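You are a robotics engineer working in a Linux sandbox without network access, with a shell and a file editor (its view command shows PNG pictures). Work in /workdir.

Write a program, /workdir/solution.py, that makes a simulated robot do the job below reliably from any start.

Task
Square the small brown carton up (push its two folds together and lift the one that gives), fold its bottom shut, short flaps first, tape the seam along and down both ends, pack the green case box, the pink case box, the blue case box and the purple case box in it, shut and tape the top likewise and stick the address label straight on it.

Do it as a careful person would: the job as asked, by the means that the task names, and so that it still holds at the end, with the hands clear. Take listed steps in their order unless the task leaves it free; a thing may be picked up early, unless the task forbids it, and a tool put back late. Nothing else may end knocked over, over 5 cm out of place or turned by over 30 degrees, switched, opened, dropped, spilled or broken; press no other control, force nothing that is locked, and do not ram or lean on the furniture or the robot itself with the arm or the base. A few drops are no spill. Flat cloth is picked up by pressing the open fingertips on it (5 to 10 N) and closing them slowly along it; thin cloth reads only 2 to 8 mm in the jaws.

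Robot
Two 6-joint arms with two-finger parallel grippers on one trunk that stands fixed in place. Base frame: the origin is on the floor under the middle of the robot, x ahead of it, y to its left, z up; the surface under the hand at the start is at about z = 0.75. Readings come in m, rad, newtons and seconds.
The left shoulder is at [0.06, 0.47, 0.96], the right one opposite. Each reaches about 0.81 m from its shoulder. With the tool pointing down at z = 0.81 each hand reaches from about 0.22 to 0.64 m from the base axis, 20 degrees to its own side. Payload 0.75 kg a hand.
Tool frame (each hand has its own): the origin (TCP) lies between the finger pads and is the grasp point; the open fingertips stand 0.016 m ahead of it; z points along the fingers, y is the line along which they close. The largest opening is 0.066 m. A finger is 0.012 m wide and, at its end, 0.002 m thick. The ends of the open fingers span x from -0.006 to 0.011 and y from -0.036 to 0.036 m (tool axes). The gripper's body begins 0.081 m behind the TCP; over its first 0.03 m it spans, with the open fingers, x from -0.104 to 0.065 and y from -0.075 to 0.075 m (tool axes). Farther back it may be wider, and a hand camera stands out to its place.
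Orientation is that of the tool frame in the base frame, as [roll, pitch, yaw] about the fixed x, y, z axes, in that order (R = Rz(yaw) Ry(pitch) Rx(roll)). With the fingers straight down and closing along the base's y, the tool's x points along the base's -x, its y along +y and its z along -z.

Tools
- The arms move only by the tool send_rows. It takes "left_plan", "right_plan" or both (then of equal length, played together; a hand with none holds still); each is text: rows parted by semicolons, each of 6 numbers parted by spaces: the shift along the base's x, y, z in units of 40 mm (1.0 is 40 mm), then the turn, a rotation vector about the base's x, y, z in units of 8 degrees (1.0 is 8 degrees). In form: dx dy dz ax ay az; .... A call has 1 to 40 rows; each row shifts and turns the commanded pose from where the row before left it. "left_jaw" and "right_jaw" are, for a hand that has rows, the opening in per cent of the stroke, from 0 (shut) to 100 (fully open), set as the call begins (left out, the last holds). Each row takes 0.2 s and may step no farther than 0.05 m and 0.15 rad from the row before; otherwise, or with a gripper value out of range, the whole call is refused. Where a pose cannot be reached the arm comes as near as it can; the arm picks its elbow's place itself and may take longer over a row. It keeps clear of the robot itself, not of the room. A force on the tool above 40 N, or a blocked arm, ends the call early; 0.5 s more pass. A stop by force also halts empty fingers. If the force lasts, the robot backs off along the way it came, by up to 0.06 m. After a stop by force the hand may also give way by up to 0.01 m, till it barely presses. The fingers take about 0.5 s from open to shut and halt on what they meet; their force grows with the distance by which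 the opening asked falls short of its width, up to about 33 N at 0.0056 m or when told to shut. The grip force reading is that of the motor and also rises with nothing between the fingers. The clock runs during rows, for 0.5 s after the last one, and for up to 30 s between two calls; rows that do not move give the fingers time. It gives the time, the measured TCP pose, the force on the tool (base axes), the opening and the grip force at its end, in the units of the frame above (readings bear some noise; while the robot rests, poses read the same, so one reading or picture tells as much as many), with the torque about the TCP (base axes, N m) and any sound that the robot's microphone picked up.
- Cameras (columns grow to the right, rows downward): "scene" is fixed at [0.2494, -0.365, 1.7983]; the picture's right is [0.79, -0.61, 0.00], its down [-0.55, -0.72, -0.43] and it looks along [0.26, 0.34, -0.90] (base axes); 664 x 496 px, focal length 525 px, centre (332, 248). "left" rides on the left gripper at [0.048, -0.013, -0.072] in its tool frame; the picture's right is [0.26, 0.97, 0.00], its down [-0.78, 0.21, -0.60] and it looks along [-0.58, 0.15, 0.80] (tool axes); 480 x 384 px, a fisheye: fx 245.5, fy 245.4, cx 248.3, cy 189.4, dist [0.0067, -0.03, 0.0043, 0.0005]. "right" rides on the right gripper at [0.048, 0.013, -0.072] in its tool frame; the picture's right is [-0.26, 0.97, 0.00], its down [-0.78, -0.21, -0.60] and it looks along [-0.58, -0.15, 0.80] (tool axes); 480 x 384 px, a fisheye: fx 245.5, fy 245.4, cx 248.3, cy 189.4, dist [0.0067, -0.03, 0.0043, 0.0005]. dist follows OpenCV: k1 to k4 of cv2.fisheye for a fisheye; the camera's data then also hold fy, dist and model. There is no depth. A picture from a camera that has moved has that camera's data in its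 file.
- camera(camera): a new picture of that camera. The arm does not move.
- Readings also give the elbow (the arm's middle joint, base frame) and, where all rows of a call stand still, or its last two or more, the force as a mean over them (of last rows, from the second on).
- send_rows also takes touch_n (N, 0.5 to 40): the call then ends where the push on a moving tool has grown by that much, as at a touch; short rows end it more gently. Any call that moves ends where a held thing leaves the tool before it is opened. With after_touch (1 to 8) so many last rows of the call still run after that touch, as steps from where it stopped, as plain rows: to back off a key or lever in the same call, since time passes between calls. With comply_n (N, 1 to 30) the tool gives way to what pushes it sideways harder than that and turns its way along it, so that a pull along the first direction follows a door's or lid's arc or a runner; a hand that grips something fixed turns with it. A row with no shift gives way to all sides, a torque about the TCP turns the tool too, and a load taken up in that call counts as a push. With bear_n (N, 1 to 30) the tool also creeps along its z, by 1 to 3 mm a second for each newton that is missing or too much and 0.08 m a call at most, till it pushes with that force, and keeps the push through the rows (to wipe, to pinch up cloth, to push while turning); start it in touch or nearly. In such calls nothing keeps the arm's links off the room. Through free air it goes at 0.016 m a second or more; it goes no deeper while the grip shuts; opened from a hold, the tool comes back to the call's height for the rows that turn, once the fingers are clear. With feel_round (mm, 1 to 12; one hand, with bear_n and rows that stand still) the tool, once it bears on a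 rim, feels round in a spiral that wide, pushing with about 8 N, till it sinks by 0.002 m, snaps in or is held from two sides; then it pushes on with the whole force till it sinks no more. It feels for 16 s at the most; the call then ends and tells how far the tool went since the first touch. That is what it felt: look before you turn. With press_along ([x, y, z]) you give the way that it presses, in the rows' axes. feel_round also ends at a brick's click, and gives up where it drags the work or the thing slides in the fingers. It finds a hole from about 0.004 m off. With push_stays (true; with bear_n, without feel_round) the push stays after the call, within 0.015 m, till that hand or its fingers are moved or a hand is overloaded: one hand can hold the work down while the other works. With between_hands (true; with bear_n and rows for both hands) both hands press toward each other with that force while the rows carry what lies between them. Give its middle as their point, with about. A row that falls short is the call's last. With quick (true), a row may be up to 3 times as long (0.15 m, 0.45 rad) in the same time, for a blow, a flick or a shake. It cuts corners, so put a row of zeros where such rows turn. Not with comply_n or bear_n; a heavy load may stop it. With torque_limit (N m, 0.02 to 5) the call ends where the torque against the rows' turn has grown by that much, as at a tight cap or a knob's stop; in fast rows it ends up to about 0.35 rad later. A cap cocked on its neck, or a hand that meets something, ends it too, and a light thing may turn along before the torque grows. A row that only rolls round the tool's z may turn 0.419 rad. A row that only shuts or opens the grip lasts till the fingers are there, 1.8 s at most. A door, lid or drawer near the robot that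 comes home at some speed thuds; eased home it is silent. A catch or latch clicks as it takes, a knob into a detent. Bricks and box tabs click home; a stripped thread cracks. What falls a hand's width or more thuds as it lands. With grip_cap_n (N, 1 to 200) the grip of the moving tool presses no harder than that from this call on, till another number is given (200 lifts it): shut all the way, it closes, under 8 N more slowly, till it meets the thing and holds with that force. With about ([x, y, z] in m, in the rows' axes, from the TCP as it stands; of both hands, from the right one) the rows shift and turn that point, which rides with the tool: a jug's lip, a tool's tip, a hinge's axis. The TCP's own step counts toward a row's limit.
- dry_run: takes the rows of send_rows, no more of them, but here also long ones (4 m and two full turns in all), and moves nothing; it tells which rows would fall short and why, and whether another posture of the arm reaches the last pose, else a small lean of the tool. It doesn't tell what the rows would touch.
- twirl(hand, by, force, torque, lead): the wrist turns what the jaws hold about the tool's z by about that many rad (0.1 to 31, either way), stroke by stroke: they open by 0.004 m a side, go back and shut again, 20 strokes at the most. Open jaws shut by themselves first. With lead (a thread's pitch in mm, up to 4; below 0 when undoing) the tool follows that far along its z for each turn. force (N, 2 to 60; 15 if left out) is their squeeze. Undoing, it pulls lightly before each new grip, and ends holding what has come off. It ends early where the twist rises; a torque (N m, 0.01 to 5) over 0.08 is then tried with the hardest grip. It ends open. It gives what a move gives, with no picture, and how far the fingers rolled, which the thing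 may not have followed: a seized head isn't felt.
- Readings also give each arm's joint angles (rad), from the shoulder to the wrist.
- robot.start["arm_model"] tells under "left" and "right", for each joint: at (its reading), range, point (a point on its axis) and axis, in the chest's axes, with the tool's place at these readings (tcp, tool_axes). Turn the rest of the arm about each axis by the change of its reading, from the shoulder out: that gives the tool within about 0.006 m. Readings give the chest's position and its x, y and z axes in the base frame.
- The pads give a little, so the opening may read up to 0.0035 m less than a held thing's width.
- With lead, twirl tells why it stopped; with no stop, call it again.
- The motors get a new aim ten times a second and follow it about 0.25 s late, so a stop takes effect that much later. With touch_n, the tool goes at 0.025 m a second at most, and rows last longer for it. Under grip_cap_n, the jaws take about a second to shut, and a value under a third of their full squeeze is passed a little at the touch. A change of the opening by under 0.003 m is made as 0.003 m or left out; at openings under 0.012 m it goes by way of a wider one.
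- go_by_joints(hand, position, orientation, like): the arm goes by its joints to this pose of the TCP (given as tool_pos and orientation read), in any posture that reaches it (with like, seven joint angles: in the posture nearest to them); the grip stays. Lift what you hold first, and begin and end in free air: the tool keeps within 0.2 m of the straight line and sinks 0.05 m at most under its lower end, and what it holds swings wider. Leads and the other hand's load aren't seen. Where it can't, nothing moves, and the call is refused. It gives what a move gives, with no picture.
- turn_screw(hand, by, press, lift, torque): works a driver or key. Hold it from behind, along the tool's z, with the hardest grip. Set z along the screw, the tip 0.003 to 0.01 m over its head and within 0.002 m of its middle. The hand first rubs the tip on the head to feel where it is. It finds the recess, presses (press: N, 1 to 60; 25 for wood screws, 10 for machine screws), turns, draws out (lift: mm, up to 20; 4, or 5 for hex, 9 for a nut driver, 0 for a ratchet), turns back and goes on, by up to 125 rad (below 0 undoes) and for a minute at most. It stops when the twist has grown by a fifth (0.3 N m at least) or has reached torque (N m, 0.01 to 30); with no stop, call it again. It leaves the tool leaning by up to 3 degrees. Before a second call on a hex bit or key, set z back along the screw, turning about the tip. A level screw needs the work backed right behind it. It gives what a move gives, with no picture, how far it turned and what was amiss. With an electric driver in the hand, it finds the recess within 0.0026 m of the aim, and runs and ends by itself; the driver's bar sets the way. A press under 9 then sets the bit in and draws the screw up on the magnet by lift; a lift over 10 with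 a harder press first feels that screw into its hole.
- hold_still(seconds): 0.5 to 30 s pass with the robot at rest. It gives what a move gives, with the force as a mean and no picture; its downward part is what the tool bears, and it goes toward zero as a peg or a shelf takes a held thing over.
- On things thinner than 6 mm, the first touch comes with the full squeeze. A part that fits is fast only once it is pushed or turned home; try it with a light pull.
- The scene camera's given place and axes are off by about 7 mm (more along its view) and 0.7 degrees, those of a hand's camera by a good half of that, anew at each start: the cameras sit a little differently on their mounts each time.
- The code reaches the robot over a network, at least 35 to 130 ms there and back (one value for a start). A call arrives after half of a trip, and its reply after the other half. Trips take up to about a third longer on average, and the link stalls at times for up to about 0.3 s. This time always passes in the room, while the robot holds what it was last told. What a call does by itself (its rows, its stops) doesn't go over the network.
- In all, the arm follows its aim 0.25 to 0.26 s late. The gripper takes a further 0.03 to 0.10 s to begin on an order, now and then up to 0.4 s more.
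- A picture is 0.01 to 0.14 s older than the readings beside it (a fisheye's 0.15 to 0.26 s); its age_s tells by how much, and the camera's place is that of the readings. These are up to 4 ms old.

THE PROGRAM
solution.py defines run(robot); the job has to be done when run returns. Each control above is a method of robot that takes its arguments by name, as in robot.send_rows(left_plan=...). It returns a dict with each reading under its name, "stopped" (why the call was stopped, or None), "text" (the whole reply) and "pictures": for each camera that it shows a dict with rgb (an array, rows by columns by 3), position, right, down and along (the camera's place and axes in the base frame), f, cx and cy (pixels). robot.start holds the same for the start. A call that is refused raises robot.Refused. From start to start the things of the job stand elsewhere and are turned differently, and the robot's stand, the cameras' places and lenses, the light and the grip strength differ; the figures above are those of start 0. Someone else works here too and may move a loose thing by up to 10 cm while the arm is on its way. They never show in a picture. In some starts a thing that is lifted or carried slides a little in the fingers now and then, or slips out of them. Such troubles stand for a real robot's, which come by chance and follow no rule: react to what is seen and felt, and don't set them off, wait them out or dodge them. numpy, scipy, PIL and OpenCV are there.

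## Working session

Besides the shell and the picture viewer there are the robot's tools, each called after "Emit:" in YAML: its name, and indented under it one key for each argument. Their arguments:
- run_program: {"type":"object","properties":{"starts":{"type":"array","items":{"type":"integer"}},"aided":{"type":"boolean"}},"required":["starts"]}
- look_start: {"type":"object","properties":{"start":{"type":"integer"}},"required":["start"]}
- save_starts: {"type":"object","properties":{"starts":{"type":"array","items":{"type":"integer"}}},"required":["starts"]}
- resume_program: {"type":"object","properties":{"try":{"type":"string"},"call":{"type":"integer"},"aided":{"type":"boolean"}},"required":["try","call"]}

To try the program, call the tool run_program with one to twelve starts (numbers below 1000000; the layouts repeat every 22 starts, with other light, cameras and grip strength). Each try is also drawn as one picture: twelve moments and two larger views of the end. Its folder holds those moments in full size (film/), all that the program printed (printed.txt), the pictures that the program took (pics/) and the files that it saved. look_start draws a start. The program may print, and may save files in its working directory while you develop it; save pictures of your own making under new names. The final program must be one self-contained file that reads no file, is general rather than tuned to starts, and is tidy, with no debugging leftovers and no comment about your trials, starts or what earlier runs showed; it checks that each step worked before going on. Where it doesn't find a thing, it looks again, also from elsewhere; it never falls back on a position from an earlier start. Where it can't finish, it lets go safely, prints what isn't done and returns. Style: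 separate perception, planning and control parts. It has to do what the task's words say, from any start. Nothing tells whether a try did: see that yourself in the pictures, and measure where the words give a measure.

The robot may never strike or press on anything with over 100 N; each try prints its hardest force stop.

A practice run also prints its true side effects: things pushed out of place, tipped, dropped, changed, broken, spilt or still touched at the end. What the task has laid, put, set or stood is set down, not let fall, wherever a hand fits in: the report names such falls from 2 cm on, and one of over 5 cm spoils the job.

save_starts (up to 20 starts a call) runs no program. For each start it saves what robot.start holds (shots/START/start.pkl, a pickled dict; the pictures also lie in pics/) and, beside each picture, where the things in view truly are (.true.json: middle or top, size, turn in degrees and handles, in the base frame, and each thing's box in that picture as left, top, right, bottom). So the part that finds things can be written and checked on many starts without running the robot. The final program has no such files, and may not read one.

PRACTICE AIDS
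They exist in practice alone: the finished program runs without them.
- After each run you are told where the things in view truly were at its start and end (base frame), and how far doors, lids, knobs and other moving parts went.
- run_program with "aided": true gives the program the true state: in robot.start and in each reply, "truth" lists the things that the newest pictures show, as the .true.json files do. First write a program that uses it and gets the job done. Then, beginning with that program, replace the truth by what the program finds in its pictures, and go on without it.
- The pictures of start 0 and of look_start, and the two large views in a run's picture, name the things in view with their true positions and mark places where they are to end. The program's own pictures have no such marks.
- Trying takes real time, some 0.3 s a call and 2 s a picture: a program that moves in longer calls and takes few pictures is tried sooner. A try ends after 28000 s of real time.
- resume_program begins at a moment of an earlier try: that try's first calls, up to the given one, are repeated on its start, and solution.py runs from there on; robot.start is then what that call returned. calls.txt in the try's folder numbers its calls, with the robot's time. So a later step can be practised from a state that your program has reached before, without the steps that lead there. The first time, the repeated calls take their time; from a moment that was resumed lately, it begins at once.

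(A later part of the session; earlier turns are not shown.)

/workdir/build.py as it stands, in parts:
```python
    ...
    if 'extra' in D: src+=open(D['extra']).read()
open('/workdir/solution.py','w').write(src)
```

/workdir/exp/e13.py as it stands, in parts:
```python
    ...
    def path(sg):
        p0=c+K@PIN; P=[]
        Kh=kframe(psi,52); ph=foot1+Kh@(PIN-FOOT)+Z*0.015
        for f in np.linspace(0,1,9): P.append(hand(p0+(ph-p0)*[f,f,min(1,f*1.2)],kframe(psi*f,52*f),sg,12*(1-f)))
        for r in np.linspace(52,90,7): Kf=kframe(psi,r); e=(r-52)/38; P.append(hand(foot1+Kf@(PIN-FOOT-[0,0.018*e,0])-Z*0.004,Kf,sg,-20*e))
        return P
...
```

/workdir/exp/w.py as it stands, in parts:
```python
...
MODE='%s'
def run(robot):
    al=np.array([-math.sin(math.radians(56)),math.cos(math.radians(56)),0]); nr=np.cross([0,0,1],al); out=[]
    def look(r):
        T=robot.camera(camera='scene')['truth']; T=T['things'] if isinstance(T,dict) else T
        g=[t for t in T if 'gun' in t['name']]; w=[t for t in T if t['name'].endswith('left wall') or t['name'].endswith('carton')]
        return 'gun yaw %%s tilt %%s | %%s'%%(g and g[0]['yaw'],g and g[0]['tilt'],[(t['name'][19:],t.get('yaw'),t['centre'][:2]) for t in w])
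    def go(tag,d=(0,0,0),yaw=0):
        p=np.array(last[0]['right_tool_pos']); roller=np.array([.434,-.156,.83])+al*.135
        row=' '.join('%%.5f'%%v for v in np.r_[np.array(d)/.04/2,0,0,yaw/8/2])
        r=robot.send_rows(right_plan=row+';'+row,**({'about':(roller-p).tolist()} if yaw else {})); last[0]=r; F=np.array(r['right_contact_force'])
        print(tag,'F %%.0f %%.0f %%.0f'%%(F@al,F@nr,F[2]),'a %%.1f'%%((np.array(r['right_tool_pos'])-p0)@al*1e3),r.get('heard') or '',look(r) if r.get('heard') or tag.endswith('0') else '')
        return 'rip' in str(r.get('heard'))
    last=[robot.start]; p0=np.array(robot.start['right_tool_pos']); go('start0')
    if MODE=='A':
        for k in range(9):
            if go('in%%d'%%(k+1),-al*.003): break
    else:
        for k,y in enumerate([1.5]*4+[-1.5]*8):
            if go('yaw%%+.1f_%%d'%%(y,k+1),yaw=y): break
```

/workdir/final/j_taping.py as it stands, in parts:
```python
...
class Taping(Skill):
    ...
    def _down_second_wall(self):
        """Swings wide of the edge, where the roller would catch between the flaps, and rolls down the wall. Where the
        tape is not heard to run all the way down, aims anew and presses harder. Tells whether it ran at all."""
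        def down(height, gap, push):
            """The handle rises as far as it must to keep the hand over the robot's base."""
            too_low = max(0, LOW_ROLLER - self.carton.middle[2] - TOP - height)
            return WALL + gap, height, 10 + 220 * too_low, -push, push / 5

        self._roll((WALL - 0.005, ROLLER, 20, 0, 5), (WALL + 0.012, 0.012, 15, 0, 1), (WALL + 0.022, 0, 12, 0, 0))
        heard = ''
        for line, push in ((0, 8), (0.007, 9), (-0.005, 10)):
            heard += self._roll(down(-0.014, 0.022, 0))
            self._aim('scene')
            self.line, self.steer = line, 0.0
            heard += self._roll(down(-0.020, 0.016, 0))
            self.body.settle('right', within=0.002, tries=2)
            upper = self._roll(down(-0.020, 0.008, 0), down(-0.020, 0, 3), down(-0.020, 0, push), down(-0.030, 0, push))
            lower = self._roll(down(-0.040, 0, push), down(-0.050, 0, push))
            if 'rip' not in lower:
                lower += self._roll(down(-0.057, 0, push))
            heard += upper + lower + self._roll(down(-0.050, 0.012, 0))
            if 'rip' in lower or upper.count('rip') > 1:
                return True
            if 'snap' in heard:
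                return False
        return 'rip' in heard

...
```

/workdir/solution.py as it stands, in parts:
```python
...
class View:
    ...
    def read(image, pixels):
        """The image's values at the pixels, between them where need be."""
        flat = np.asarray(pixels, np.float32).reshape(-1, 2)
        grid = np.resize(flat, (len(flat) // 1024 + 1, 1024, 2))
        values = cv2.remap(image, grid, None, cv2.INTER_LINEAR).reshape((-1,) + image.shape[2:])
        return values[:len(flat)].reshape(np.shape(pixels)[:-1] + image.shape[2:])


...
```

```bash
cd /workdir; sed -n 1,135p final/d_planning.py; cat exp/gt2.py; tail -5 runs/128_start99/calls.txt | cut -c1-200; sed -n 730,740p runs/128_start99/calls.txt | cut -c1-200
```

```text
# ======================================================================================
# Planning: hand poses, and ways that keep clear of the room
# ======================================================================================

TIP = 0.016
WIDE = 0.066
# How far the wrist may be from the shoulder: at work, and where a run of poses begins.
REACH, FREE_REACH = 0.588, 0.596
FURNITURE = Shape.joined([Shape.block((-0.13, 0, 0.73), (0.60, 1.6, 0.20)),
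                          Shape.block((-0.35, 0, 1.3), (0.2, 0.2, 1.0)),
                          Shape.block((0.90, -0.2, 0.88), (0.24, 1.0, 0.27))])
GUN_BALLS = np.array([[*GUN_ROLL + rz(a) @ X * 0.03, 0.033] for a in range(0, 360, 60)]
                     + [[x, 0.034, 0, 0.018] for x in np.arange(-0.28, -0.16, 0.025)]
                     + [[x, y, z, 0.014] for x, y in ((0, 0), (-0.012, 0.02), (-0.04, 0.015)) for z in (-0.015, 0.015)])


class NoRoom(Trouble):
    """No way was found for a move."""


def box_balls(width):
    off = (box_size(width)[1:] - BOX[2]) * [0.7, 0.5]
    return np.array([[x, *side * off, 0.022] for x in (-0.033, 0, 0.033) for side in (-1, 1)])


def hand_balls(hand, opening):
    """The hand as balls (x, y, z, radius) in the tool's frame."""
    balls = [(x, y, -0.085, 0.016) for x in (-0.01, 0.01) for y in np.linspace(-0.06, 0.06, 7)]
    balls += [(0, 0, z, 0.036) for z in (-0.125, -0.16, -0.20)]
    balls += [(0.047, -0.013 * SIDE[hand], -0.083, 0.019), (-0.05, 0, -0.118, 0.02)]
    balls += [(-0.085, y, -0.122, 0.026) for y in (-0.008, 0.008)]
    for back in (0.002, 0.011, 0.022, 0.035, 0.050, 0.068):
        radius = 0.001 + 0.19 * back
        balls += [(x * (0.006 + 0.285 * back - radius), y * (opening / 2 + radius), TIP - back, radius)
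                  for x in (-1, 1) for y in (-1, 1)]
    return np.array(balls)


def hand_gap(hand, pose, shape, opening, behind=0.01):
    """How near the hand, from so far behind its grasp point on, comes to a shape."""
    balls = hand_balls(hand, opening)
    balls = placed_balls(balls[balls[:, 2] < -behind], pose)
    return (shape.distance(balls[:, :3]) - balls[:, 3]).min()


def placed_balls(balls, pose):
    return np.column_stack([pose[0] + balls[:, :3] @ pose[1].T, balls[:, 3]])


def arm_balls(hand, q, balls):
    """The hand's balls at these joint angles, and seven more along the forearm and the upper arm."""
    pose, points, _ = chain(hand, q)
    base, elbow, wrist = points[1:4]
    links = [[*elbow + (wrist - elbow) * share, 0.032] for share in (0.82, 0.62, 0.42, 0.2)]
    links += [[*base + (elbow - base) * share, 0.05] for share in (1.0, 0.7, 0.4)]
    return np.vstack([placed_balls(balls, pose), links])


def gaps(balls, others):
    """How far each ball is from the nearest of the others."""
    return (cdist(balls[:, :3], others[:, :3]) - others[:, 3]).min(1) - balls[:, 3]


class Room:
    """What an arm, with these balls for its hand and load, has to keep clear of. `wall` is the least y that is free.
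    `top` is the direction in the tool's frame of the load's upper side, which may not be turned down."""

    def __init__(self, hand, balls, shapes, wall, other_arm=None, top=None):
        self.hand, self.balls, self.wall, self.other_arm, self.top = hand, balls, wall, other_arm, top
        self.shape = Shape.joined([FURNITURE, *shapes])

    def clearance(self, q):
        if self.top is not None and fk(self.hand, q)[1][2] @ self.top < -0.2:
            return -1.0
        balls = arm_balls(self.hand, q, self.balls)
        least = (self.shape.distance(balls[:, :3]) - balls[:, 3]).min()
        outer = balls[:len(self.balls)][np.hypot(self.balls[:, 0], self.balls[:, 1]) > 0.045]
        least = min(least, gaps(outer, balls[-7:]).min() + 0.015,
                    (balls[:, 1:3] - balls[:, 3:] - [self.wall, TABLE]).min())
        if self.other_arm is not None:
            least = min(least, gaps(balls, self.other_arm).min() - 0.008)
        return least


def clear_options(hand, make, options, shapes, opening, least=0.004, behind=0.01):
    """Those options at whose poses the hand keeps clear of the shapes, one for each pose; tight ones cost more."""
    kept = []
    for cost, *arguments in options:
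        gap = min(hand_gap(hand, pose[:2], shape, opening, behind) for pose, shape in zip(make(*arguments), shapes))
        if gap >= least:
            kept.append((cost + max(0, 1 - (gap - least) / 0.01), *arguments))
    return kept


def with_tip(tip, axes, across=0.0):
    """The pose that has its fingertip there; `across` picks a point off the middle, along the tool's y."""
    return np.array(tip) - axes @ [0, across, TIP], axes


def tip_of(pose):
    return pose[0] + pose[1][:, 2] * TIP


def pointing(way, pitch, roll=0):
    """Axes of a hand that points along a level direction, pitched down; unrolled, its jaws close level."""
    return frame(way * cos(pitch) - Z * sin(pitch), np.cross(Z, way)) @ rz(roll)


def between(a, b, share):
    return a[0] + (b[0] - a[0]) * share, turn(rotvec(b[1] @ a[1].T) * share) @ a[1]


def nearest(hand, pose, q):
    """The joint angles for a pose that lie nearest to q, or None."""
    return min(ik(hand, pose[:2]), key=lambda found: np.abs(found - q).sum(), default=None)


def strain(hand, q):
    """From 0 up: how near joint angles come to their limits, to a straight wrist and to full reach."""
    to_limit = min((q - JOINT_MIN).min(), (JOINT_MAX - q).min())
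    return (max(0, 1 - to_limit / 0.3) ** 2 + max(0, 1 - abs(q[4]) / 0.4) ** 2
            + max(0, (stretch(hand, fk(hand, q)) - 0.54) / 0.06) ** 2)


def postures(hand, poses):
    """Every run of joint angles that follows the poses without a jump."""
    dense = [poses[0][:2]]
    for a, b in zip(poses, poses[1:]):
        count = math.ceil(max(norm(b[0] - a[0]) / 0.04, norm(rotvec(b[1] @ a[1].T)) / 0.25, 1e-3))
        dense += [between(a, b, (k + 1) / count) for k in range(count)]
    if stretch(hand, dense[0]) > FREE_REACH or any(stretch(hand, pose) > REACH for pose in dense[1:]):
        return
    for first in ik(hand, dense[0]):
        run = [first]
        for pose in dense[1:]:

def _tc(fresh):
    T={t['name'][19:]:t for t in fresh if 'carton' in t['name']}; A=[];B=[]
    for n,t in T.items():
        if n.endswith('flap') and 'pivot' in t:
            s,e=n.split()[:2]; e=1 if e=='top' else -1
            A.append({'front':(0,-.085,.0505*e),'back':(0,.085,.0505*e),'left':(.12,0,.047*e),'right':(-.12,0,.047*e)}[s]); B.append(t['pivot'])
    if len(A)<3: return None
    A=np.array(A);B=np.array(B); R=Rotation.align_vectors(B-B.mean(0),A-A.mean(0))[0].as_matrix(); return B.mean(0)-R@A.mean(0),R,T
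def gun_true(job,G0):
    from scipy.optimize import least_squares
    p=job.body.robot; p.camera(camera='scene'); t=[t for t in p.fresh if 'gun' in t['name']]
    c=_tc(p.fresh)
    if c is not None: job._c=c
    if not t or 'handles' not in t[0] or not hasattr(job,'_c'): return 'no gun'
    t=t[0]; v=unit(np.array(t['handles'][0])-t['centre'])
    def res(w):
        G=turn(w)@G0
        return np.r_[G@unit([-93.5,-17,0])-v,math.acos(min(1,G[2,2]))-math.radians(t['tilt']),0.5*math.hypot(G[0,0],G[1,0])*math.radians(wrap(math.degrees(math.atan2(G[1,0],G[0,0]))-t['yaw'])),0.01*w]
    G=turn(least_squares(res,np.zeros(3)).x)@G0; o=np.array(t['centre'])+G@[0.1415,-0.0505,0]
    cc,R,T=job._c; al=R[:,0]*np.sign(R[:,0]@job.taping.carton.along); nr=np.cross(Z,al); d=o-cc
    end='bottom' if R[2,2]<0 else 'top'
    fl=' '.join('%.0f'%T[k]['now'] if k in T else '?' for k in ['%s %s flap'%(s,e) for e in (end,{'top':'bottom','bottom':'top'}[end]) for s in ('front','back')])
    return 'a%.0f n%.0f h%.0f al%.0f roll%.0f |C%s %.0f %.0f y%.0f fl %s'%(d@al*1e3,d@nr*1e3,(d[2]-TOP)*1e3,math.degrees(math.atan2(-G[2,0],-G[:,0]@al)),math.degrees(math.asin(G[2,2])),'' if c is not None else '?',cc[0]*1e3,cc[1]*1e3,heading(al)-90,fl)
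_JOB=[None]
def _roll_traced(self,*steps,speed=0.025):
    all_=''
    for s in steps:
        h=_roll0(self,s,speed=speed); all_+=h; arm=self.arms['right']; e=(compose(arm.pose,arm.load.pose)[0]-self.carton.at(0,0,TOP))*1e3; c=self.carton
        print('#%d'%self.body.robot.n,'(%.0f %.0f %d %d %d)'%(s[0]*1e3,s[1]*1e3,*s[2:5]),'kin %.0f %.0f %.0f'%(e@c.along,e@c.near,e[2]),'>',gun_true(_JOB[0],compose(arm.wanted,arm.load.pose)[1]).split(' fl')[0],h)
    return all_
_roll0=Taping._roll
_cl0=Skill.check_load
def _cl(self,hand,camera=None,*a):
    arm=self.arms[hand]; p=arm.load.pose; r=_cl0(self,hand,camera,*a); d=compose(inverse(p),arm.load.pose); print('  fit',camera,r,np.round(d[0]*1e3),np.round(np.degrees(rotvec(d[1])),1)); return r
def dev_setup(job):
    _JOB[0]=job; Taping._roll=_roll_traced; Skill.check_load=_cl; DEV['heard']=0
_dsw=Taping._down_second_wall
def _d(self):
    Taping._roll=_roll_traced; Skill.check_load=_cl
    try: return _dsw(self)
    finally: Taping._roll=_roll0; Skill.check_load=_cl0
def dev_setup(job):
    _JOB[0]=job; Taping._down_second_wall=_d; DEV['heard']=0
800 1443.3 s send_rows
801 1444.9 s send_rows
802 1446.3 s go_by_joints
803 1450.3 s send_rows
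804 1450.4 s camera
730 1396.7 s send_rows
731 1396.8 s camera
732 1397.8 s send_rows
733 1397.9 s camera
734 1398.7 s send_rows
735 1398.8 s camera
736 1399.6 s send_rows
737 1399.7 s camera
738 1400.5 s send_rows
739 1400.6 s camera
740 1401.4 s send_rows
```

```bash
cd /workdir; ls runs | tail -20; cat runs/129_start99/printed.txt | tail -60
```

```text
121_start67
122_start67
123_start67
124_start67
125_start100
125_start101
125_start102
125_start89
125_start90
125_start91
125_start94
125_start95
125_start97
125_start99
126_start101
127_start101
128_start99
129_start99
130_start99
131_start99
```

```bash
cd /workdir; grep -E "^#[0-9]+ \(|fit" runs/128_start99/log.txt | head -50; cat runs/129_start99/log.txt 2>/dev/null | tail -5; python3 - <<'E'
import re
s=open('/workdir/exp/w.py').read()
s=s.replace("def go(tag,d=(0,0,0),yaw=0):","def go(tag,d=(0,0,0),yaw=0,pitch=0):")
s=s.replace("np.r_[np.array(d)/.04/2,0,0,yaw/8/2]","np.r_[np.array(d)/.04/2,np.array([0,0,yaw/8/2])+np.cross(al,[0,0,1])*pitch/8/2]")
s=s.replace("if yaw else","if yaw or pitch else")
s=s.replace("    if MODE=='A':","    if MODE=='C':\n        for k in range(8):\n            if go('pitch%%d'%%(k+1),pitch=-1.5): break\n    elif MODE=='A':")
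s=s.replace("'a %%.1f'%%((np.array(r['right_tool_pos'])-p0)@al*1e3)","'a %%.1f z %%.1f'%%((np.array(r['right_tool_pos'])-p0)@al*1e3,(r['right_tool_pos'][2]-p0[2])*1e3),r['right_tool_pos'],r['stopped']")
open('/workdir/exp/w.py','w').write(s)
open('/workdir/solution.py','w').write(s%'C')
E
```

```text
#716 (130 12 20 0 5) kin 135 1 -9 > a143 n6 h-21 al24 roll1 |C 435 -156 y56 
#718 (147 12 15 0 1) kin 147 1 5 > a153 n6 h-5 al19 roll1 |C 435 -156 y56 
#720 (157 0 12 0 0) kin 155 -2 -2 > a161 n3 h-11 al15 roll1 |C 435 -156 y56 
#722 (157 -14 10 0 0) kin 156 -1 -14 > a163 n4 h-26 al14 roll1 |C 435 -156 y56 
  fit None True [ 3. -6. -2.] [-0.4  1.1 -2.1]
  fit scene True [-4. -1. 10.] [-0.  -2.9 -0.4]
#728 (151 -20 10 0 0) kin 151 -0 -21 > a154 n-4 h-25 al11 roll1 |C 435 -155 y56 
#730 (143 -20 10 0 0) kin 144 -1 -23 > a146 n-4 h-26 al11 roll1 |C 435 -155 y56 
#732 (135 -20 10 -3 0) kin 133 -1 -23 > a136 n-3 h-27 al12 roll1 |C 435 -155 y56 
#734 (135 -20 10 -8 1) kin 133 -1 -23 > a135 n-2 h-26 al11 roll1 |C 435 -155 y56 
#736 (135 -30 11 -8 1) kin 133 -0 -26 > a137 n-4 h-30 al12 roll-0 |C 435 -155 y56 
#738 (135 -40 14 -8 1) kin 133 -0 -26 > a137 n-4 h-30 al12 roll-0 |C 435 -155 y56 
#740 (135 -50 16 -8 1) kin 132 6 -52 > a135 n4 h-55 al18 roll1 |C 435 -155 y56 
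#742 (135 -57 17 -8 1) kin 133 3 -56 > a136 n0 h-61 al19 roll2 |C 435 -155 y56 
#744 (147 -50 16 0 0) kin 153 -1 -52 > a157 n-6 h-55 al19 roll0 |C 435 -155 y56 
#746 (157 -14 10 0 0) kin 163 -1 -18 > a166 n-3 h-22 al13 roll1 |C 435 -155 y56 
  fit None True [ 2. -0. -9.] [-0.2  2.5 -0.1]
  fit scene True [-3. -0.  8.] [-0.  -2.4 -0.2]
#752 (151 -20 10 0 0) kin 156 9 -24 > a158 n7 h-26 al11 roll1 |C 435 -155 y56 
#756 (143 -20 10 0 0) kin 145 5 -19 > a146 n1 h-22 al10 roll0 |C 435 -155 y56 
#758 (135 -20 10 -3 0) kin 133 5 -20 > a136 n2 h-25 al11 roll0 |C 435 -155 y56 
#760 (135 -20 10 -9 1) kin 133 5 -21 > a136 n2 h-25 al11 roll0 |C 435 -155 y56 
#762 (135 -30 11 -9 1) kin 133 6 -23 > a135 n3 h-26 al11 roll0 |C 435 -155 y56 
#764 (135 -40 14 -9 1) kin 133 11 -39 > a135 n9 h-43 al15 roll0 |C 435 -155 y56 
#766 (135 -50 16 -9 1) kin 133 12 -50 > a136 n9 h-53 al18 roll1 |C 435 -155 y56 
#768 (135 -57 17 -9 1) kin 133 10 -55 > a136 n8 h-59 al19 roll1 |C 435 -155 y56 
#770 (147 -50 16 0 0) kin 156 5 -50 > a159 n1 h-54 al19 roll-0 |C 435 -155 y56 
#772 (157 -14 10 0 0) kin 165 5 -15 > a168 n2 h-17 al12 roll-0 |C 435 -155 y56 
  fit None True [ 2.  0. -8.] [-0.1  2.5  0.1]
  fit scene True [-3. -1.  9.] [ 0.2 -2.6 -0.3]
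#778 (151 -20 10 0 0) kin 159 -2 -20 > a161 n-5 h-22 al11 roll-0 |C 435 -155 y56 
#782 (143 -20 10 0 0) kin 150 -4 -20 > a152 n-7 h-22 al10 roll0 |C 435 -155 y56 
#784 (135 -20 10 -3 0) kin 138 -5 -20 > a139 n-7 h-22 al10 roll-0 |C 435 -155 y56 
#786 (135 -20 10 -10 2) kin 137 -4 -21 > a139 n-8 h-23 al10 roll-0 |C 435 -155 y56 
#788 (135 -30 11 -10 2) kin 134 -10 -27 > a136 n-11 h-30 al12 roll1 |C 435 -155 y56 
#790 (135 -40 14 -10 2) kin 134 -8 -38 > a136 n-12 h-40 al15 roll-0 |C 435 -155 y56 
#792 (135 -50 16 -10 2) kin 134 -6 -47 > a136 n-10 h-50 al17 roll0 |C 435 -155 y56 
#794 (135 -57 17 -10 2) kin 134 -6 -53 > a135 n-9 h-55 al18 roll-0 |C 435 -155 y56 
#796 (147 -50 16 0 0) kin 157 -9 -46 > a160 n-12 h-48 al18 roll-1 |C 435 -155 y56 
look -30 36 745 False
look -60 30 748 True
look -80 25 751 True
look -45 15 754 True
look 0 50 757 True
```

Emit:
resume_program:
  try: "128_start99"
  call: 737
  aided: true

```text
start 99: the program ran to its end; ended at 1409 s after 10 calls; force stops 0; side effects: order carton front top is still touched; order gun is still touched; picture: runs/132_start99/film.png
truly, at the start (base frame, m): small brown carton middle [0.437, -0.079, 0.752], turned -72.0 degrees; green case box middle [0.424, 0.128, 0.769], turned 76.0 degrees; small brown carton inside top [0.394, -0.092, 0.838], turned -72.0 degrees; pink case box middle [0.428, 0.249, 0.769], turned 7.0 degrees; blue case box middle [0.56, 0.272, 0.769], turned -70.0 degrees; purple case box middle [0.692, -0.267, 0.769], turned 123.0 degrees; address label middle [0.609, 0.129, 0.825], turned -113.0 degrees; small brown carton left bottom flap middle [0.341, -0.072, 0.759], turned to 0.0 degrees (shut 90.0, open 0.0); small brown carton front bottom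 flap middle [0.348, -0.107, 0.752], turned to 0.0 degrees (shut 90.0, open 0.0); small brown carton left wall middle [0.426, -0.045, 0.759], turned to 2.0 degrees (shut 90.0, open 0.0); small brown carton back bottom flap middle [0.399, -0.269, 0.762], turned to 0.0 degrees (shut 90.0, open 0.0); small brown carton back wall middle [0.488, -0.241, 0.762], turned to 178.0 degrees (shut 90.0, open 0.0); small brown carton left top flap middle [0.512, -0.018, 0.759], turned to 0.0 degrees (shut 90.0, open 0.0); small brown carton front top flap middle [0.526, -0.05, 0.752], turned to 0.0 degrees (shut 90.0, open 0.0); label feeder middle [0.633, 0.119, 0.787], turned -113.0 degrees; small brown carton back top flap middle [0.578, -0.212, 0.762], turned to 0.0 degrees (shut 90.0, open 0.0)
truly, at the end (base frame, m): small brown carton middle [0.482, -0.083, 0.802], turned -35.0 degrees; address label middle [0.609, 0.129, 0.825], turned -113.0 degrees; small brown carton front top flap middle [0.457, -0.119, 0.853], turned to 90.3 degrees (shut 90.0, open 0.0); red tape gun middle [0.219, -0.005, 0.905], turned -34.0 degrees; small brown carton left top flap middle [0.371, -0.11, 0.849], turned to 90.0 degrees (shut 90.0, open 0.0); small brown carton right top flap middle [0.498, -0.202, 0.849], turned to 90.0 degrees (shut 90.0, open 0.0); small brown carton back top flap middle [0.412, -0.194, 0.853], turned to 90.2 degrees (shut 90.0, open 0.0); small brown carton front bottom flap middle [0.457, -0.119, 0.752], turned to 90.0 degrees (shut 90.0, open 0.0); small brown carton left bottom flap middle [0.371, -0.11, 0.755], turned to 89.7 degrees (shut 90.0, open 0.0); small brown carton left wall middle [0.335, -0.087, 0.802], turned to 87.8 degrees (shut 90.0, open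 0.0); small brown carton right wall middle [0.535, -0.226, 0.802], turned to 87.8 degrees (shut 90.0, open 0.0); small brown carton back wall middle [0.388, -0.229, 0.802], turned to 92.2 degrees (shut 90.0, open 0.0); label feeder middle [0.633, 0.119, 0.787], turned -113.0 degrees; leaflet middle [0.86, -0.213, 0.883], turned -89.0 degrees
truly, parts that move: small brown carton left bottom flap turns from 90 (shut) to 0 (open) degrees: 0 at the start, 0 to 89.7 on the way, 89.7 at the end; small brown carton front bottom flap turns from 90 (shut) to 0 (open) degrees: 0 at the start, 0 to 90 on the way, 90 at the end; small brown carton left wall turns from 90 (shut) to 0 (open) degrees: 2 at the start, 2 to 87.8 on the way, 87.8 at the end; small brown carton back bottom flap turns from 90 (shut) to 0 (open) degrees: 0 at the start, 0 to 0 on the way, 0 at the end; small brown carton back wall turns from 90 (shut) to 0 (open) degrees: 178 at the start, 92.2 to 178 on the way, 92.2 at the end; small brown carton left top flap turns from 90 (shut) to 0 (open) degrees: 0 at the start, 0 to 90 on the way, 90 at the end; small brown carton front top flap turns from 90 (shut) to 0 (open) degrees: 0 at the start, 0 to 90.3 on the way, 90.3 at the end; small brown carton back top flap turns from 90 (shut) to 0 (open) degrees: 0 at the start, 0 to 90.2 on the way, 90.2 at the end
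start0 F 6 -6 2 a -0.1 z 0.0 [0.1979, 0.0105, 0.887] None  gun yaw -34.0 tilt 90 | [('', -35.0, [0.482, -0.083]), ('left wall', None, [0.335, -0.087])]
pitch1 F 6 -6 1 a -0.1 z 0.0 [0.1979, 0.0105, 0.887] None  
pitch2 F 6 -6 1 a -0.1 z 0.0 [0.1979, 0.0104, 0.887] None  
pitch3 F 6 -6 0 a -0.2 z 0.0 [0.1979, 0.0103, 0.887] None  
pitch4 F 6 -5 1 a -0.3 z 0.0 [0.198, 0.0103, 0.887] None  
pitch5 F 5 -6 1 a -0.3 z 0.0 [0.198, 0.0102, 0.887] None  
pitch6 F 5 -6 0 a -0.3 z 0.0 [0.198, 0.0102, 0.887] None  
pitch7 F 5 -4 1 a -0.4 z -0.1 [0.198, 0.0101, 0.8869] None  
pitch8 F 5 -6 1 a -0.4 z -0.1 [0.198, 0.0101, 0.8869] None
```

```bash
cd /workdir; python3 - <<'E'
import sys; sys.path.insert(0,'tools'); from ed import *
sub('j',"for line, push in ((0, 8), (0.007, 9), (-0.005, 10)):","for line, push in ((0, 8), (0, 14), (0.005, 19)):")
E
grep -E "^== " runs/125_start99/log.txt | cut -c1-80 | tail -22; grep -E "^== " runs/112_start67/log.txt | cut -c1-60| tail -12;  grep -E "^== " runs/112_start68/log.txt | cut -c1-60 | head -14; grep -E "^== " runs/112_start86/log.txt | cut -c1-60| tail -12; head -5 runs/128_start99/log.txt; cat build.py
```

```text
== slide_to_flip #425 t808
== flip #454 t869
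== green #476 t910
== pink #498 t953
== blue #517 t991
== purple #542 t1034
== slide_to_top_short #565 t1082
== top_short #591 t1136
== top_fork #616 t1193
== top_long #637 t1250
== slide_to_top_tape #666 t1302
== gun2 #678 t1326
== top_tape #772 t1446
== gun_back2 #789 t1486
== top_inspect #799 t1506
== gun3 #814 t1532
== top_tape2 #907 t1656
== gun_back3 #923 t1695
== top_inspect2 #933 t1715
== peel #957 t1749
== label #983 t1798
== label_inspect #985 t1798
== recover2 #1059 t1922
== recover3 #1105 t1990
== recover4 #1151 t2059
== recover5 #1197 t2125
== recover6 #1243 t2193
== recover7 #1289 t2262
== recover8 #1335 t2330
== recover9 #1381 t2399
== recover10 #1427 t2468
== recover11 #1473 t2537
== recover12 #1519 t2607
== recover13 #1565 t2678
== survey #39 t54
== clear_pink #54 t78
== clear_blue #70 t105
== clear_green #86 t131
== flat #97 t151
== flat2 #109 t170
== clear_purple #126 t197
== clear_purple2 #143 t229
== square #165 t285
== stand #180 t316
== bottom_short #207 t377
== bottom_fork #234 t433
== bottom_long #253 t486
== slide_to_bottom_tape #287 t545
== slide_to_top_tape #699 t1335
== gun2 #711 t1358
== top_tape #812 t1484
== gun_back2 #827 t1516
== top_inspect #837 t1536
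== gun3 #849 t1556
== top_tape2 #909 t1649
== gun_back3 #926 t1689
== top_inspect2 #936 t1709
== peel #960 t1742
== label #987 t1792
== label_inspect #989 t1792
#716 (130 12 20 0 5) kin 135 1 -9 > a143 n6 h-21 al24 roll1 |C 435 -156 y56 
#718 (147 12 15 0 1) kin 147 1 5 > a153 n6 h-5 al19 roll1 |C 435 -156 y56 
#720 (157 0 12 0 0) kin 155 -2 -2 > a161 n3 h-11 al15 roll1 |C 435 -156 y56 
#722 (157 -14 10 0 0) kin 156 -1 -14 > a163 n4 h-26 al14 roll1 |C 435 -156 y56 
  fit None True [ 3. -6. -2.] [-0.4  1.1 -2.1]
#!/usr/bin/env python3
"""build.py [final] | [from=RUNNO:step] [until=step] [trace=a,b] [truths=1] [looks=1] [extra=file]"""
import sys,glob,pickle,re
src=''.join(open(f).read() for f in sorted(glob.glob('/workdir/final/[a-y]_*.py')))
if sys.argv[1:]!=['final']:
    D=dict(a.split('=') for a in sys.argv[1:])
    for k in D:
        if D[k].isdigit(): D[k]=int(D[k])
    if 'trace' in D: D['trace']=D['trace'].split(',')
    if 'from' in D:
        no,step=D.pop('from').split(':'); d=glob.glob('/workdir/runs/%s*'%(no if '_' in no else no.zfill(3)))
        d=[x for x in d if x.endswith(no)] if '_' in no else d; assert len(d)==1,d
        D['resume']=d[0]+'/ck_%s.pkl'%step
        print('resume',d[0].split('/')[-1],re.search(r'== %s #(\d+)'%step,open((glob.glob(d[0]+'/log.txt')+[d[0]+'/printed.txt'])[0]).read()).group(1))
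    src+='\nDEV=%r\n'%D+open('/workdir/tools/dev.py').read()
    if 'extra' in D: src+=open(D['extra']).read()
open('/workdir/solution.py','w').write(src)
```

```bash
cd /workdir; grep -E "^== " runs/112_start67/log.txt runs/112_start68/log.txt | grep -E "gun|tape" | cut -c1-80; cat tools/dev.py; ./build.py from=125_start99:gun2 until=top_inspect extra=exp/gt2.py troubles=2
```

```text
runs/112_start67/log.txt:== slide_to_bottom_tape #320 t639
runs/112_start67/log.txt:== gun #332 t664
runs/112_start67/log.txt:== bottom_tape #393 t758
runs/112_start67/log.txt:== gun_back #408 t792
runs/112_start67/log.txt:== slide_to_top_tape #688 t1359
runs/112_start67/log.txt:== gun2 #700 t1381
runs/112_start67/log.txt:== top_tape #804 t1509
runs/112_start67/log.txt:== gun_back2 #820 t1549
runs/112_start67/log.txt:== gun3 #842 t1591
runs/112_start67/log.txt:== top_tape2 #945 t1722
runs/112_start67/log.txt:== gun_back3 #960 t1757
runs/112_start67/log.txt:== gun4 #983 t1800
runs/112_start67/log.txt:== top_tape3 #1003 t1831
runs/112_start68/log.txt:== slide_to_bottom_tape #287 t545
runs/112_start68/log.txt:== gun #299 t568
runs/112_start68/log.txt:== bottom_tape #404 t704
runs/112_start68/log.txt:== gun_back #419 t739
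runs/112_start68/log.txt:== gun2 #442 t780
runs/112_start68/log.txt:== bottom_tape2 #520 t893
runs/112_start68/log.txt:== gun_back2 #536 t928
runs/112_start68/log.txt:== slide_to_top_tape #847 t1551
runs/112_start68/log.txt:== gun3 #859 t1574
runs/112_start68/log.txt:== top_tape #963 t1701
runs/112_start68/log.txt:== gun_back3 #979 t1738
runs/112_start68/log.txt:== gun4 #1002 t1779
runs/112_start68/log.txt:== top_tape2 #1110 t1912
runs/112_start68/log.txt:== gun_back4 #1126 t1948
runs/112_start68/log.txt:== gun5 #1149 t1989
runs/112_start68/log.txt:== top_tape3 #1269 t2138
runs/112_start68/log.txt:== top_tape4 #1378 t2286
runs/112_start68/log.txt:== top_tape5 #1500 t2450
runs/112_start68/log.txt:== gun_back5 #1516 t2486

# ---------------- development hooks ----------------
import pickle as _pk, os as _os, glob as _gl, traceback as _tb, time as _tm, io as _io
np.set_printoptions(precision=3,suppress=True,linewidth=200)
_print=print
def print(*a,**k):
    t=' '.join(map(str,a))
    if DEV.get('mock'): return _print(t)
    open('log.txt','a').write(t+'\n')
    if DEV.get('loud') or t.startswith(('FAILED','Trouble','Not done','END')): _print(t[:260])
class _Proxy:
    def __init__(s,r,n): s.r=r; s.n=n; s.start=r.start; s.Refused=r.Refused; s.truth={}; s.fresh=[]; s.last=r.start; s.pics=0
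    def __getattr__(s,k):
        f=getattr(s.r,k)
        def call(**a):
            s.n+=1; r=f(**a)
            if 'time_s' in r: s.last=r
            if r.get('truth') is not None and k=='camera':
                t=r['truth']; s.fresh=t['things'] if isinstance(t,dict) else t; s.truth.update({x['name']:x for x in s.fresh})
            if r.get('stopped'): print('  #%d STOP %s'%(s.n,str(r['stopped'])[:90]))
            if r.get('heard') and DEV.get('heard',1): print('  #%d heard %s'%(s.n,r['heard']))
            return r
        return call
class _P(_pk.Pickler):
    def persistent_id(s,o):
        if isinstance(o,_Proxy): return 'robot'
        if isinstance(o,View): return 'none'
        if isinstance(o,type) and globals().get(o.__name__) is o: return 'class '+o.__name__
class _U(_pk.Unpickler):
    def persistent_load(s,k): return s.robot if k=='robot' else None if k=='none' else globals()[k[6:]]
def true_carton(fresh):
    T={t['name'][19:]:t for t in fresh if 'carton' in t['name']}; A=[];B=[]
    for n,t in T.items():
        if n.endswith('flap') and 'pivot' in t:
            s,e=n.split()[:2]; e=1 if e=='top' else -1
            A.append({'front':(0,-.085,.0505*e),'back':(0,.085,.0505*e),'left':(.12,0,.047*e),'right':(-.12,0,.047*e)}[s]); B.append(t['pivot'])
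    th=[T[k]['now'] for k in ('left wall','right wall') if k in T]+[180-T[k]['now'] for k in ('back wall',) if k in T]
    fl=lambda e:' '.join('%.0f'%T[k]['now'] if k in T else '?' for k in ['%s %s flap'%(s,e) for s in ('left','front','right','back')])
    o='th %s bot %s top %s'%(th[:1],fl('bottom'),fl('top'))
    if len(A)>2 and th:
        A=np.array(A); A[:,0]-=A[:,1]*cos(th[0]); A[:,1]*=sin(th[0]); B=np.array(B); R=Rotation.align_vectors(B-B.mean(0),A-A.mean(0))[0].as_matrix(); c=B.mean(0)-R@A.mean(0)
        o='%s yaw %.1f t %s '%(np.round(c*1e3).astype(int),math.degrees(math.atan2(-R[0,0],R[1,0])),np.round(R[:,2],2))+o
    elif '' in T: o='front %s yaw %s tilt %s '%(T['']['centre'],T['']['yaw']+90,T['']['tilt'])+(o if th else '')
    return o
def report(job,tag='',shoot=True,things=True):
    p=job.body.robot; w=job.world
    if DEV.get('mock'): return
    if shoot: p.camera(camera='scene')
    if 'carton' in w:
        c=Carton(w['carton']); print('   %s est %s yaw %.1f roll %.0f sh %.1f up %s'%(tag,np.round(c.middle*1e3).astype(int),c.yaw,c.roll,c.shear,np.round(c.upper).astype(int)))
    if p.fresh:
        print('   %s tru %s'%(tag,true_carton(p.fresh)))
        T={t['name']:t for t in p.fresh}; o=[]
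        for n in COLOURS:
            t=T.get(n+' case box')
            if t and n in w: e=w[n][:3]-t['centre']; o.append('%s %.0f %.0f %.0f'%(n[:2],*e[:2]*1e3,wrap(w[n][3]-t['yaw'],180)))
        if things and o: print('   box err',' | '.join(o))
def where(job,tag=''):
    b=job.body; o='   #%d %s'%(b.robot.n,tag); I=lambda v:' '.join('%d'%round(x) for x in v)
    for h,a in b.arms.items():
        if np.abs(a.goal-PARKED[h]).max()>0.01: o+=' |%s tip %s e(%s) F(%s) g%.1f'%(h[0].upper(),I(tip_of(a.pose)*1e3),I((tip_of(a.pose)-tip_of(a.wanted))*1e3),I(b.robot.last[h+'_contact_force']),a.gap*1e3)
    print(o)
def _wrap_moves(job):
    if not DEV.get('trace'): return
    for fn in ('move','settle'):
        def make(f,fn):
            def g(self,*a,**k):
                import sys; fr=sys._getframe(1)
                try: return f(self,*a,**k)
                finally:
                    if job.tracing and fr.f_code.co_name not in ('travel','look_from'):
                        where(job,'%s:%d%s'%(fr.f_code.co_name,fr.f_lineno,fn[0]*(fn!='move')))
                        if DEV.get('truths') and fn=='move' and not DEV.get('mock'):
                            self.robot.camera(camera=DEV['truths'] if DEV['truths']!=1 else 'scene'); t=true_carton(self.robot.fresh)
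                            if t!=getattr(job,'_t',''): print('        ',t)
                            job._t=t
            return g
        setattr(Body,fn,make(getattr(Body,fn),fn))
def _wrap_looks(job):
    f=Scout.look
    def g(self,camera,sought=None):
        v=f(self,camera,sought)
        if DEV.get('looks') or any(x is False and (camera=='scene' or n in (sought,'carton')) for n,x in v.items()): print('   #%d look %s'%(self.body.robot.n,camera),' '.join(n[:3]+{True:'+',False:'!',None:'?'}[x] for n,x in v.items() if DEV.get('looks') or x is False))
        if DEV.get('keep',1) and self.view is not None:
            _pk.dump(({**self.world.__dict__,'rim':None},self.view.given,self.view.fix,camera,{h:a.reading for h,a in self.body.arms.items()}),open('look%03d.pkl'%self.body.robot.n,'wb'))
            img=np.ascontiguousarray(self.view.rgb[...,::-1]); sh=Shape.joined([self.world.shape(n) for n in self.world.things]); e=Edges(self.view,sh,self.view.fix)
            if len(e.panel):
                for p in self.view.project(e.points(sh)): cv2.circle(img,tuple(np.round(p*8).astype(int)),6,(0,0,255),-1,cv2.LINE_AA,3)
            cv2.imwrite('look%03d.jpg'%self.body.robot.n,img)
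        return v
    Scout.look=g
def upgrade(job):
    w=job.world; job.boxes.packed=set(getattr(job.boxes,'packed',())); job.boxes.slots=job.boxes.slots[len(job.boxes.slots)+len(job.boxes.packed)-4:]
    if w.wall==NEAREST_WALL: w.wall=(w['gun'] if 'gun' in w else job.taping.gun_place)[1]-WALL_BEYOND_GUN
    for c in COLOURS:
        if c in w and len(w.things[c][0])==6: w.things[c]=(np.r_[w.things[c][0],.054],w.things[c][1])
    job.taping.taped=set(getattr(job.taping,'taped',())); job.taping.sealed=set(getattr(job.taping,'sealed',()))
    job.labelling.__dict__.setdefault('laid',getattr(job.labelling,'stuck',False))
    l=job.body.arms['right'].load
    if l is not None and l.name=='gun': l.shape=GUN; l.rest=Taping._raised(job.taping.gripped_at)
class _End(BaseException): pass
def run(robot):
    proxy=_Proxy(robot,0); job=Job(proxy)
    if DEV.get('resume'):
        u=_U(open(DEV['resume'],'rb')); u.robot=proxy; proxy.n,name,state=u.load()
        for k,v in state.items():
            if k not in ('attempt','tracing'):
                if k in job.__dict__ and hasattr(v,'__dict__'): v.__dict__.update({a:b for a,b in job.__dict__[k].__dict__.items() if a not in v.__dict__})
                job.__dict__[k]=v
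        upgrade(job)
        if DEV.get('fresh',1): job.tries.clear()
    job.tracing=False; _wrap_moves(job); _wrap_looks(job); plain=Job.attempt; seen=collections.Counter()
    if 'dev_setup' in globals(): dev_setup(job)
    def attempt(self,name,step):
        if name in ('box down','park'): return plain(self,name,step)
        key=name.replace(' ','_'); job.tracing=any(k==key or k==name.split()[-1]==name.replace('top ','').replace('bottom ','') for k in DEV.get('trace') or ()); t0=_tm.process_time()
        if 'dev_'+key in globals(): step=lambda:globals()['dev_'+key](job)
        def told():
            try: step()
            except Exception as e:
                tb=_tb.extract_tb(e.__traceback__); at=' < '.join('%s:%d'%(f.name,f.lineno) for f in tb[:0:-1][:4])
                if not isinstance(e,(Trouble,proxy.Refused)) or DEV.get('mock'): print('FAILED',name,'#%d'%proxy.n,repr(e),at); raise _End
                print('   at #%d'%proxy.n,at); where(job); job.tracing=False; report(job,things=0); job.troubles=getattr(job,'troubles',0)+1
                if job.troubles>DEV.get('troubles',5): print('FAILED',name,'#%d'%proxy.n,repr(e)); raise _End
                raise
        plain(self,name,told); seen[key]+=1; tag=key+str(seen[key])*(seen[key]>1)
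        if not DEV.get('mock'):
            job.tracing=False
            if not job.upset: report(job,things=DEV.get('boxes',0))
            _P(open('ck_%s.pkl'%tag,'wb')).dump((proxy.n,name,{k:v for k,v in job.__dict__.items() if k!='troubles'}))
            print('== %s #%d t%.0f'%(tag,proxy.n,proxy.last['time_s']))
        if DEV.get('until') in (tag,key.split('_')[-1]*(not key.startswith('slide'))): raise _End
    Job.attempt=attempt
    try: job.work(); DEV.get('mock') or print('END #%d t%.0f skew %s'%(proxy.n,proxy.last['time_s'],job.labelling.skew and round(job.labelling.skew,1)))
    except _End: pass
    return job

_tape_on=tape_on
def tape_on(view,carton,face):
    r=_tape_on(view,carton,face); DEV.get('mock') or print('   tape',view.camera,face,None if r is None else round(float(r),3)); return r
_check_load=Skill.check_load
def _cl(self,hand,*a,**k):
    l=self.arms[hand].load; p=l and l.pose; r=_check_load(self,hand,*a,**k)
    if l and (l.name=='label' or DEV.get('loads')): print('   held',l.name,a[:1],r,np.round((inverse(l.pose)[0]-inverse(p)[0])*1e3),np.round(np.degrees(rotvec(p[1].T@l.pose[1])),1))
    return r
Skill.check_load=_cl
_box_inside=box_inside
def box_inside(view,carton,colour):
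    r=_box_inside(view,carton,colour); print('   inside',colour,r); return r
_recognise=World.recognise
def _rec(self,views,states,spread):
    k,c=_recognise(self,views,states,spread)
    if k: print('   recognised',k,len(views),np.round(c[k].numbers[:10],2))
    return k,c
World.recognise=_rec
resume 125_start99 678
```

Emit:
resume_program:
  try: "125_start99"
  call: 678
  aided: true

```text
start 99: the program ran to its end; ended at 1513 s after 156 calls; force stops 0; side effects: none; picture: runs/133_start99/film.png
truly, at the start (base frame, m): small brown carton middle [0.437, -0.079, 0.752], turned -72.0 degrees; green case box middle [0.424, 0.128, 0.769], turned 76.0 degrees; small brown carton inside top [0.394, -0.092, 0.838], turned -72.0 degrees; pink case box middle [0.428, 0.249, 0.769], turned 7.0 degrees; blue case box middle [0.56, 0.272, 0.769], turned -70.0 degrees; purple case box middle [0.692, -0.267, 0.769], turned 123.0 degrees; address label middle [0.609, 0.129, 0.825], turned -113.0 degrees; small brown carton left bottom flap middle [0.341, -0.072, 0.759], turned to 0.0 degrees (shut 90.0, open 0.0); small brown carton front bottom flap middle [0.348, -0.107, 0.752], turned to 0.0 degrees (shut 90.0, open 0.0); small brown carton left wall middle [0.426, -0.045, 0.759], turned to 2.0 degrees (shut 90.0, open 0.0); small brown carton back bottom flap middle [0.399, -0.269, 0.762], turned to 0.0 degrees (shut 90.0, open 0.0); small brown carton back wall middle [0.488, -0.241, 0.762], turned to 178.0 degrees (shut 90.0, open 0.0); small brown carton left top flap middle [0.512, -0.018, 0.759], turned to 0.0 degrees (shut 90.0, open 0.0); small brown carton front top flap middle [0.526, -0.05, 0.752], turned to 0.0 degrees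 (shut 90.0, open 0.0); label feeder middle [0.633, 0.119, 0.787], turned -113.0 degrees; small brown carton back top flap middle [0.578, -0.212, 0.762], turned to 0.0 degrees (shut 90.0, open 0.0)
truly, at the end (base frame, m): small brown carton middle [0.482, -0.083, 0.802], turned -35.0 degrees; address label middle [0.609, 0.129, 0.825], turned -113.0 degrees
truly, parts that move: small brown carton left bottom flap turns from 90 (shut) to 0 (open) degrees: 0 at the start, 0 to 89.7 on the way, 89.7 at the end; small brown carton front bottom flap turns from 90 (shut) to 0 (open) degrees: 0 at the start, 0 to 90 on the way, 90 at the end; small brown carton left wall turns from 90 (shut) to 0 (open) degrees: 2 at the start, 2 to 87.8 on the way, 87.8 at the end; small brown carton back bottom flap turns from 90 (shut) to 0 (open) degrees: 0 at the start, 0 to 90 on the way, 90 at the end; small brown carton back wall turns from 90 (shut) to 0 (open) degrees: 178 at the start, 92.2 to 178 on the way, 92.2 at the end; small brown carton left top flap turns from 90 (shut) to 0 (open) degrees: 0 at the start, 0 to 90 on the way, 90 at the end; small brown carton front top flap turns from 90 (shut) to 0 (open) degrees: 0 at the start, 0 to 90.3 on the way, 90.3 at the end; small brown carton back top flap turns from 90 (shut) to 0 (open) degrees: 0 at the start, 0 to 90.3 on the way, 90.1 at the end
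```

```bash
cd /workdir; grep -vE "est |tru " runs/133_start99/log.txt | cut -c1-130 | head -60
```

```text
#717 (130 12 20 0 5) kin 137 3 -11 > a143 n8 h-21 al24 roll1 |C 435 -156 y56 
#719 (147 12 15 0 1) kin 148 -1 4 > a155 n5 h-7 al19 roll2 |C 435 -156 y56 
#721 (157 0 12 0 0) kin 157 -0 0 > a162 n6 h-11 al16 roll2 |C 435 -156 y56 
#723 (157 -14 10 0 0) kin 156 0 -15 > a161 n6 h-26 al14 roll2 |C 435 -156 y56 
  fit None True [ 0. -9. -1.] [-1.1  1.5 -2.9]
  fit scene True [-3. -2.  9.] [ 0.  -3.  -0.5]
#729 (151 -20 10 0 0) kin 152 1 -22 > a154 n-1 h-25 al11 roll1 |C 435 -155 y56 
#733 (143 -20 10 0 0) kin 146 -2 -23 > a147 n-5 h-25 al11 roll1 |C 435 -155 y56 
#735 (135 -20 10 -3 0) kin 135 0 -24 > a136 n-1 h-25 al11 roll1 |C 435 -155 y56 
#737 (135 -20 10 -8 1) kin 134 0 -24 > a136 n-1 h-25 al11 roll1 |C 435 -155 y56 
#739 (135 -30 11 -8 1) kin 134 1 -24 > a136 n-1 h-25 al11 roll1 |C 435 -155 y56 
#741 (135 -40 14 -8 1) kin 134 1 -24 > a137 n-1 h-27 al12 roll1 |C 435 -155 y56 
#743 (135 -50 16 -8 1) kin 134 -1 -46 > a136 n-3 h-50 al17 roll1 |C 435 -155 y56 
#745 (135 -57 17 -8 1) kin 134 -1 -54 > a136 n-4 h-57 al19 roll-0 |C 435 -155 y56 
#747 (147 -50 16 0 0) kin 152 -1 -49 > a154 n-3 h-51 al18 roll-0 |C 435 -155 y56 
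#749 (157 -14 10 0 0) kin 162 -0 -13 > a164 n-4 h-14 al11 roll0 |C 435 -155 y56 
  fit None True [ 2.  1. -7.] [-0.4  2.5  0.4]
  fit scene True [-3. -1.  8.] [ 0.1 -2.6 -0.2]
#755 (151 -20 10 0 0) kin 155 -1 -18 > a156 n-3 h-21 al11 roll-0 |C 435 -155 y56 
#758 (143 -20 10 0 0) kin 148 -2 -19 > a147 n-4 h-21 al10 roll0 |C 435 -155 y56 
#760 (135 -20 10 -3 0) kin 137 1 -21 > a138 n-1 h-24 al11 roll0 |C 435 -155 y56 
#762 (135 -20 10 -14 2) kin 135 1 -21 > a136 n-0 h-24 al11 roll0 |C 435 -155 y56 rip
#764 (135 -30 11 -14 2) kin 134 -2 -27 > a135 n-5 h-29 al12 roll0 |C 435 -155 y56 
#766 (135 -40 14 -14 2) kin 134 -1 -35 > a136 n-4 h-39 al15 roll0 |C 435 -155 y56 
#768 (135 -50 16 -14 2) kin 134 1 -43 > a135 n-3 h-46 al16 roll0 |C 435 -155 y56 
#770 (135 -57 17 -14 2) kin 134 1 -49 > a136 n-3 h-53 al18 roll0 |C 435 -155 y56 
#772 (147 -50 16 0 0) kin 163 -4 -43 > a165 n-7 h-46 al18 roll-1 |C 435 -155 y56 
#774 (157 -14 10 0 0) kin 174 -2 -7 > a175 n-6 h-11 al12 roll-1 |C 435 -155 y56 
  fit None True [ 2.  0. -8.] [-0.3  2.6  0.1]
  fit scene True [-2. -1.  8.] [ 0.4 -2.6 -0.4]
#780 (151 -20 10 0 0) kin 167 0 -14 > a169 n-2 h-16 al11 roll0 |C 435 -155 y56 
#784 (143 -20 10 0 0) kin 150 11 -17 > a151 n9 h-19 al10 roll1 |C 435 -155 y56 
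#786 (135 -20 10 -3 0) kin 139 9 -18 > a139 n7 h-19 al10 roll1 |C 435 -155 y56 
#788 (135 -20 10 -19 3) kin 134 10 -18 > a136 n7 h-20 al10 roll1 |C 435 -155 y56 rip
#790 (135 -30 11 -19 3) kin 134 9 -19 > a136 n7 h-20 al10 roll1 |C 435 -155 y56 
#792 (135 -40 14 -19 3) kin 134 -4 -33 > a135 n-7 h-36 al14 roll0 |C 435 -155 y56 
#794 (135 -50 16 -19 3) kin 133 -1 -44 > a136 n-4 h-48 al17 roll0 |C 435 -155 y56 rip
#796 (147 -50 16 0 0) kin 172 -5 -42 > a174 n-10 h-44 al18 roll-3 |C 435 -155 y56 
== top_tape #804 t1450
== gun_back #824 t1494
   tape scene top 1.0
   tape left 0 0.084
   tape left top 1.0
   tape right 2 0.084
   tape right top None
== top_inspect #834 t1513
```

```bash
cd /workdir; ./build.py from=112_start68:gun until=bottom_inspect extra=exp/gt2.py troubles=2
```

```text
resume 112_start68 299
```

Emit:
resume_program:
  try: "112_start68"
  call: 299
  aided: true

```text
start 68: the program ran to its end; ended at 751 s after 154 calls; force stops 0; side effects: none; picture: runs/134_start68/film.png
truly, at the start (base frame, m): small brown carton middle [0.47, -0.055, 0.752], turned -107.0 degrees; green case box middle [0.392, 0.154, 0.769], turned 98.0 degrees; small brown carton inside top [0.427, -0.042, 0.838], turned -107.0 degrees; pink case box middle [0.309, 0.292, 0.769], turned 46.0 degrees; blue case box middle [0.506, 0.171, 0.769], turned 63.0 degrees; purple case box middle [0.628, -0.281, 0.769], turned 67.0 degrees; address label middle [0.65, 0.155, 0.825], turned -60.0 degrees; small brown carton back bottom flap middle [0.331, -0.191, 0.762], turned to 0.0 degrees (shut 90.0, open 0.0); small brown carton back wall middle [0.421, -0.218, 0.762], turned to 178.0 degrees (shut 90.0, open 0.0); small brown carton front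 bottom flap middle [0.38, -0.028, 0.752], turned to 0.0 degrees (shut 90.0, open 0.0); small brown carton left bottom flap middle [0.394, 0.004, 0.759], turned to 0.0 degrees (shut 90.0, open 0.0); small brown carton left wall middle [0.48, -0.022, 0.759], turned to 2.0 degrees (shut 90.0, open 0.0); small brown carton back top flap middle [0.511, -0.245, 0.762], turned to 0.0 degrees (shut 90.0, open 0.0); small brown carton front top flap middle [0.56, -0.082, 0.752], turned to 0.0 degrees (shut 90.0, open 0.0); small brown carton left top flap middle [0.566, -0.048, 0.759], turned to 0.0 degrees (shut 90.0, open 0.0); label feeder middle [0.673, 0.168, 0.787], turned -60.0 degrees
truly, at the end (base frame, m): small brown carton middle [0.385, -0.227, 0.886], turned -35.0 degrees; green case box middle [0.469, 0.565, 0.769], turned -167.0 degrees; small brown carton inside top [0.435, -0.155, 0.931], turned -35.0 degrees; pink case box middle [0.401, 0.445, 0.769], turned -4.0 degrees; blue case box middle [0.541, 0.446, 0.769], turned 178.0 degrees; purple case box middle [0.329, 0.565, 0.769], turned -161.0 degrees; address label middle [0.65, 0.155, 0.825], turned -60.0 degrees; small brown carton front bottom flap middle [0.41, -0.191, 0.937], turned to 90.1 degrees (shut 90.0, open 0.0); red tape gun middle [0.445, -0.452, 0.779], turned 7.0 degrees; small brown carton right bottom flap middle [0.503, -0.201, 0.933], turned to 90.0 degrees (shut 90.0, open 0.0)
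truly, parts that move: small brown carton back bottom flap turns from 90 (shut) to 0 (open) degrees: 0 at the start, -4.2 to 90.3 on the way, 90.3 at the end; small brown carton back wall turns from 90 (shut) to 0 (open) degrees: 178 at the start, 45 to 178 on the way, 92.2 at the end; small brown carton front bottom flap turns from 90 (shut) to 0 (open) degrees: 0 at the start, 0 to 90.3 on the way, 90.1 at the end; small brown carton left bottom flap turns from 90 (shut) to 0 (open) degrees: 0 at the start, 0 to 136.8 on the way, 90 at the end; small brown carton left wall turns from 90 (shut) to 0 (open) degrees: 2 at the start, 2 to 135 on the way, 87.8 at the end; small brown carton back top flap turns from 90 (shut) to 0 (open) degrees: 0 at the start, 0 to 1.6 on the way, 0.6 at the end; small brown carton front top flap turns from 90 (shut) to 0 (open) degrees: 0 at the start, 0 to 1.7 on the way, 0.2 at the end; small brown carton left top flap turns from 90 (shut) to 0 (open) degrees: 0 at the start, 0 to 0 on the way, 0 at the end
```

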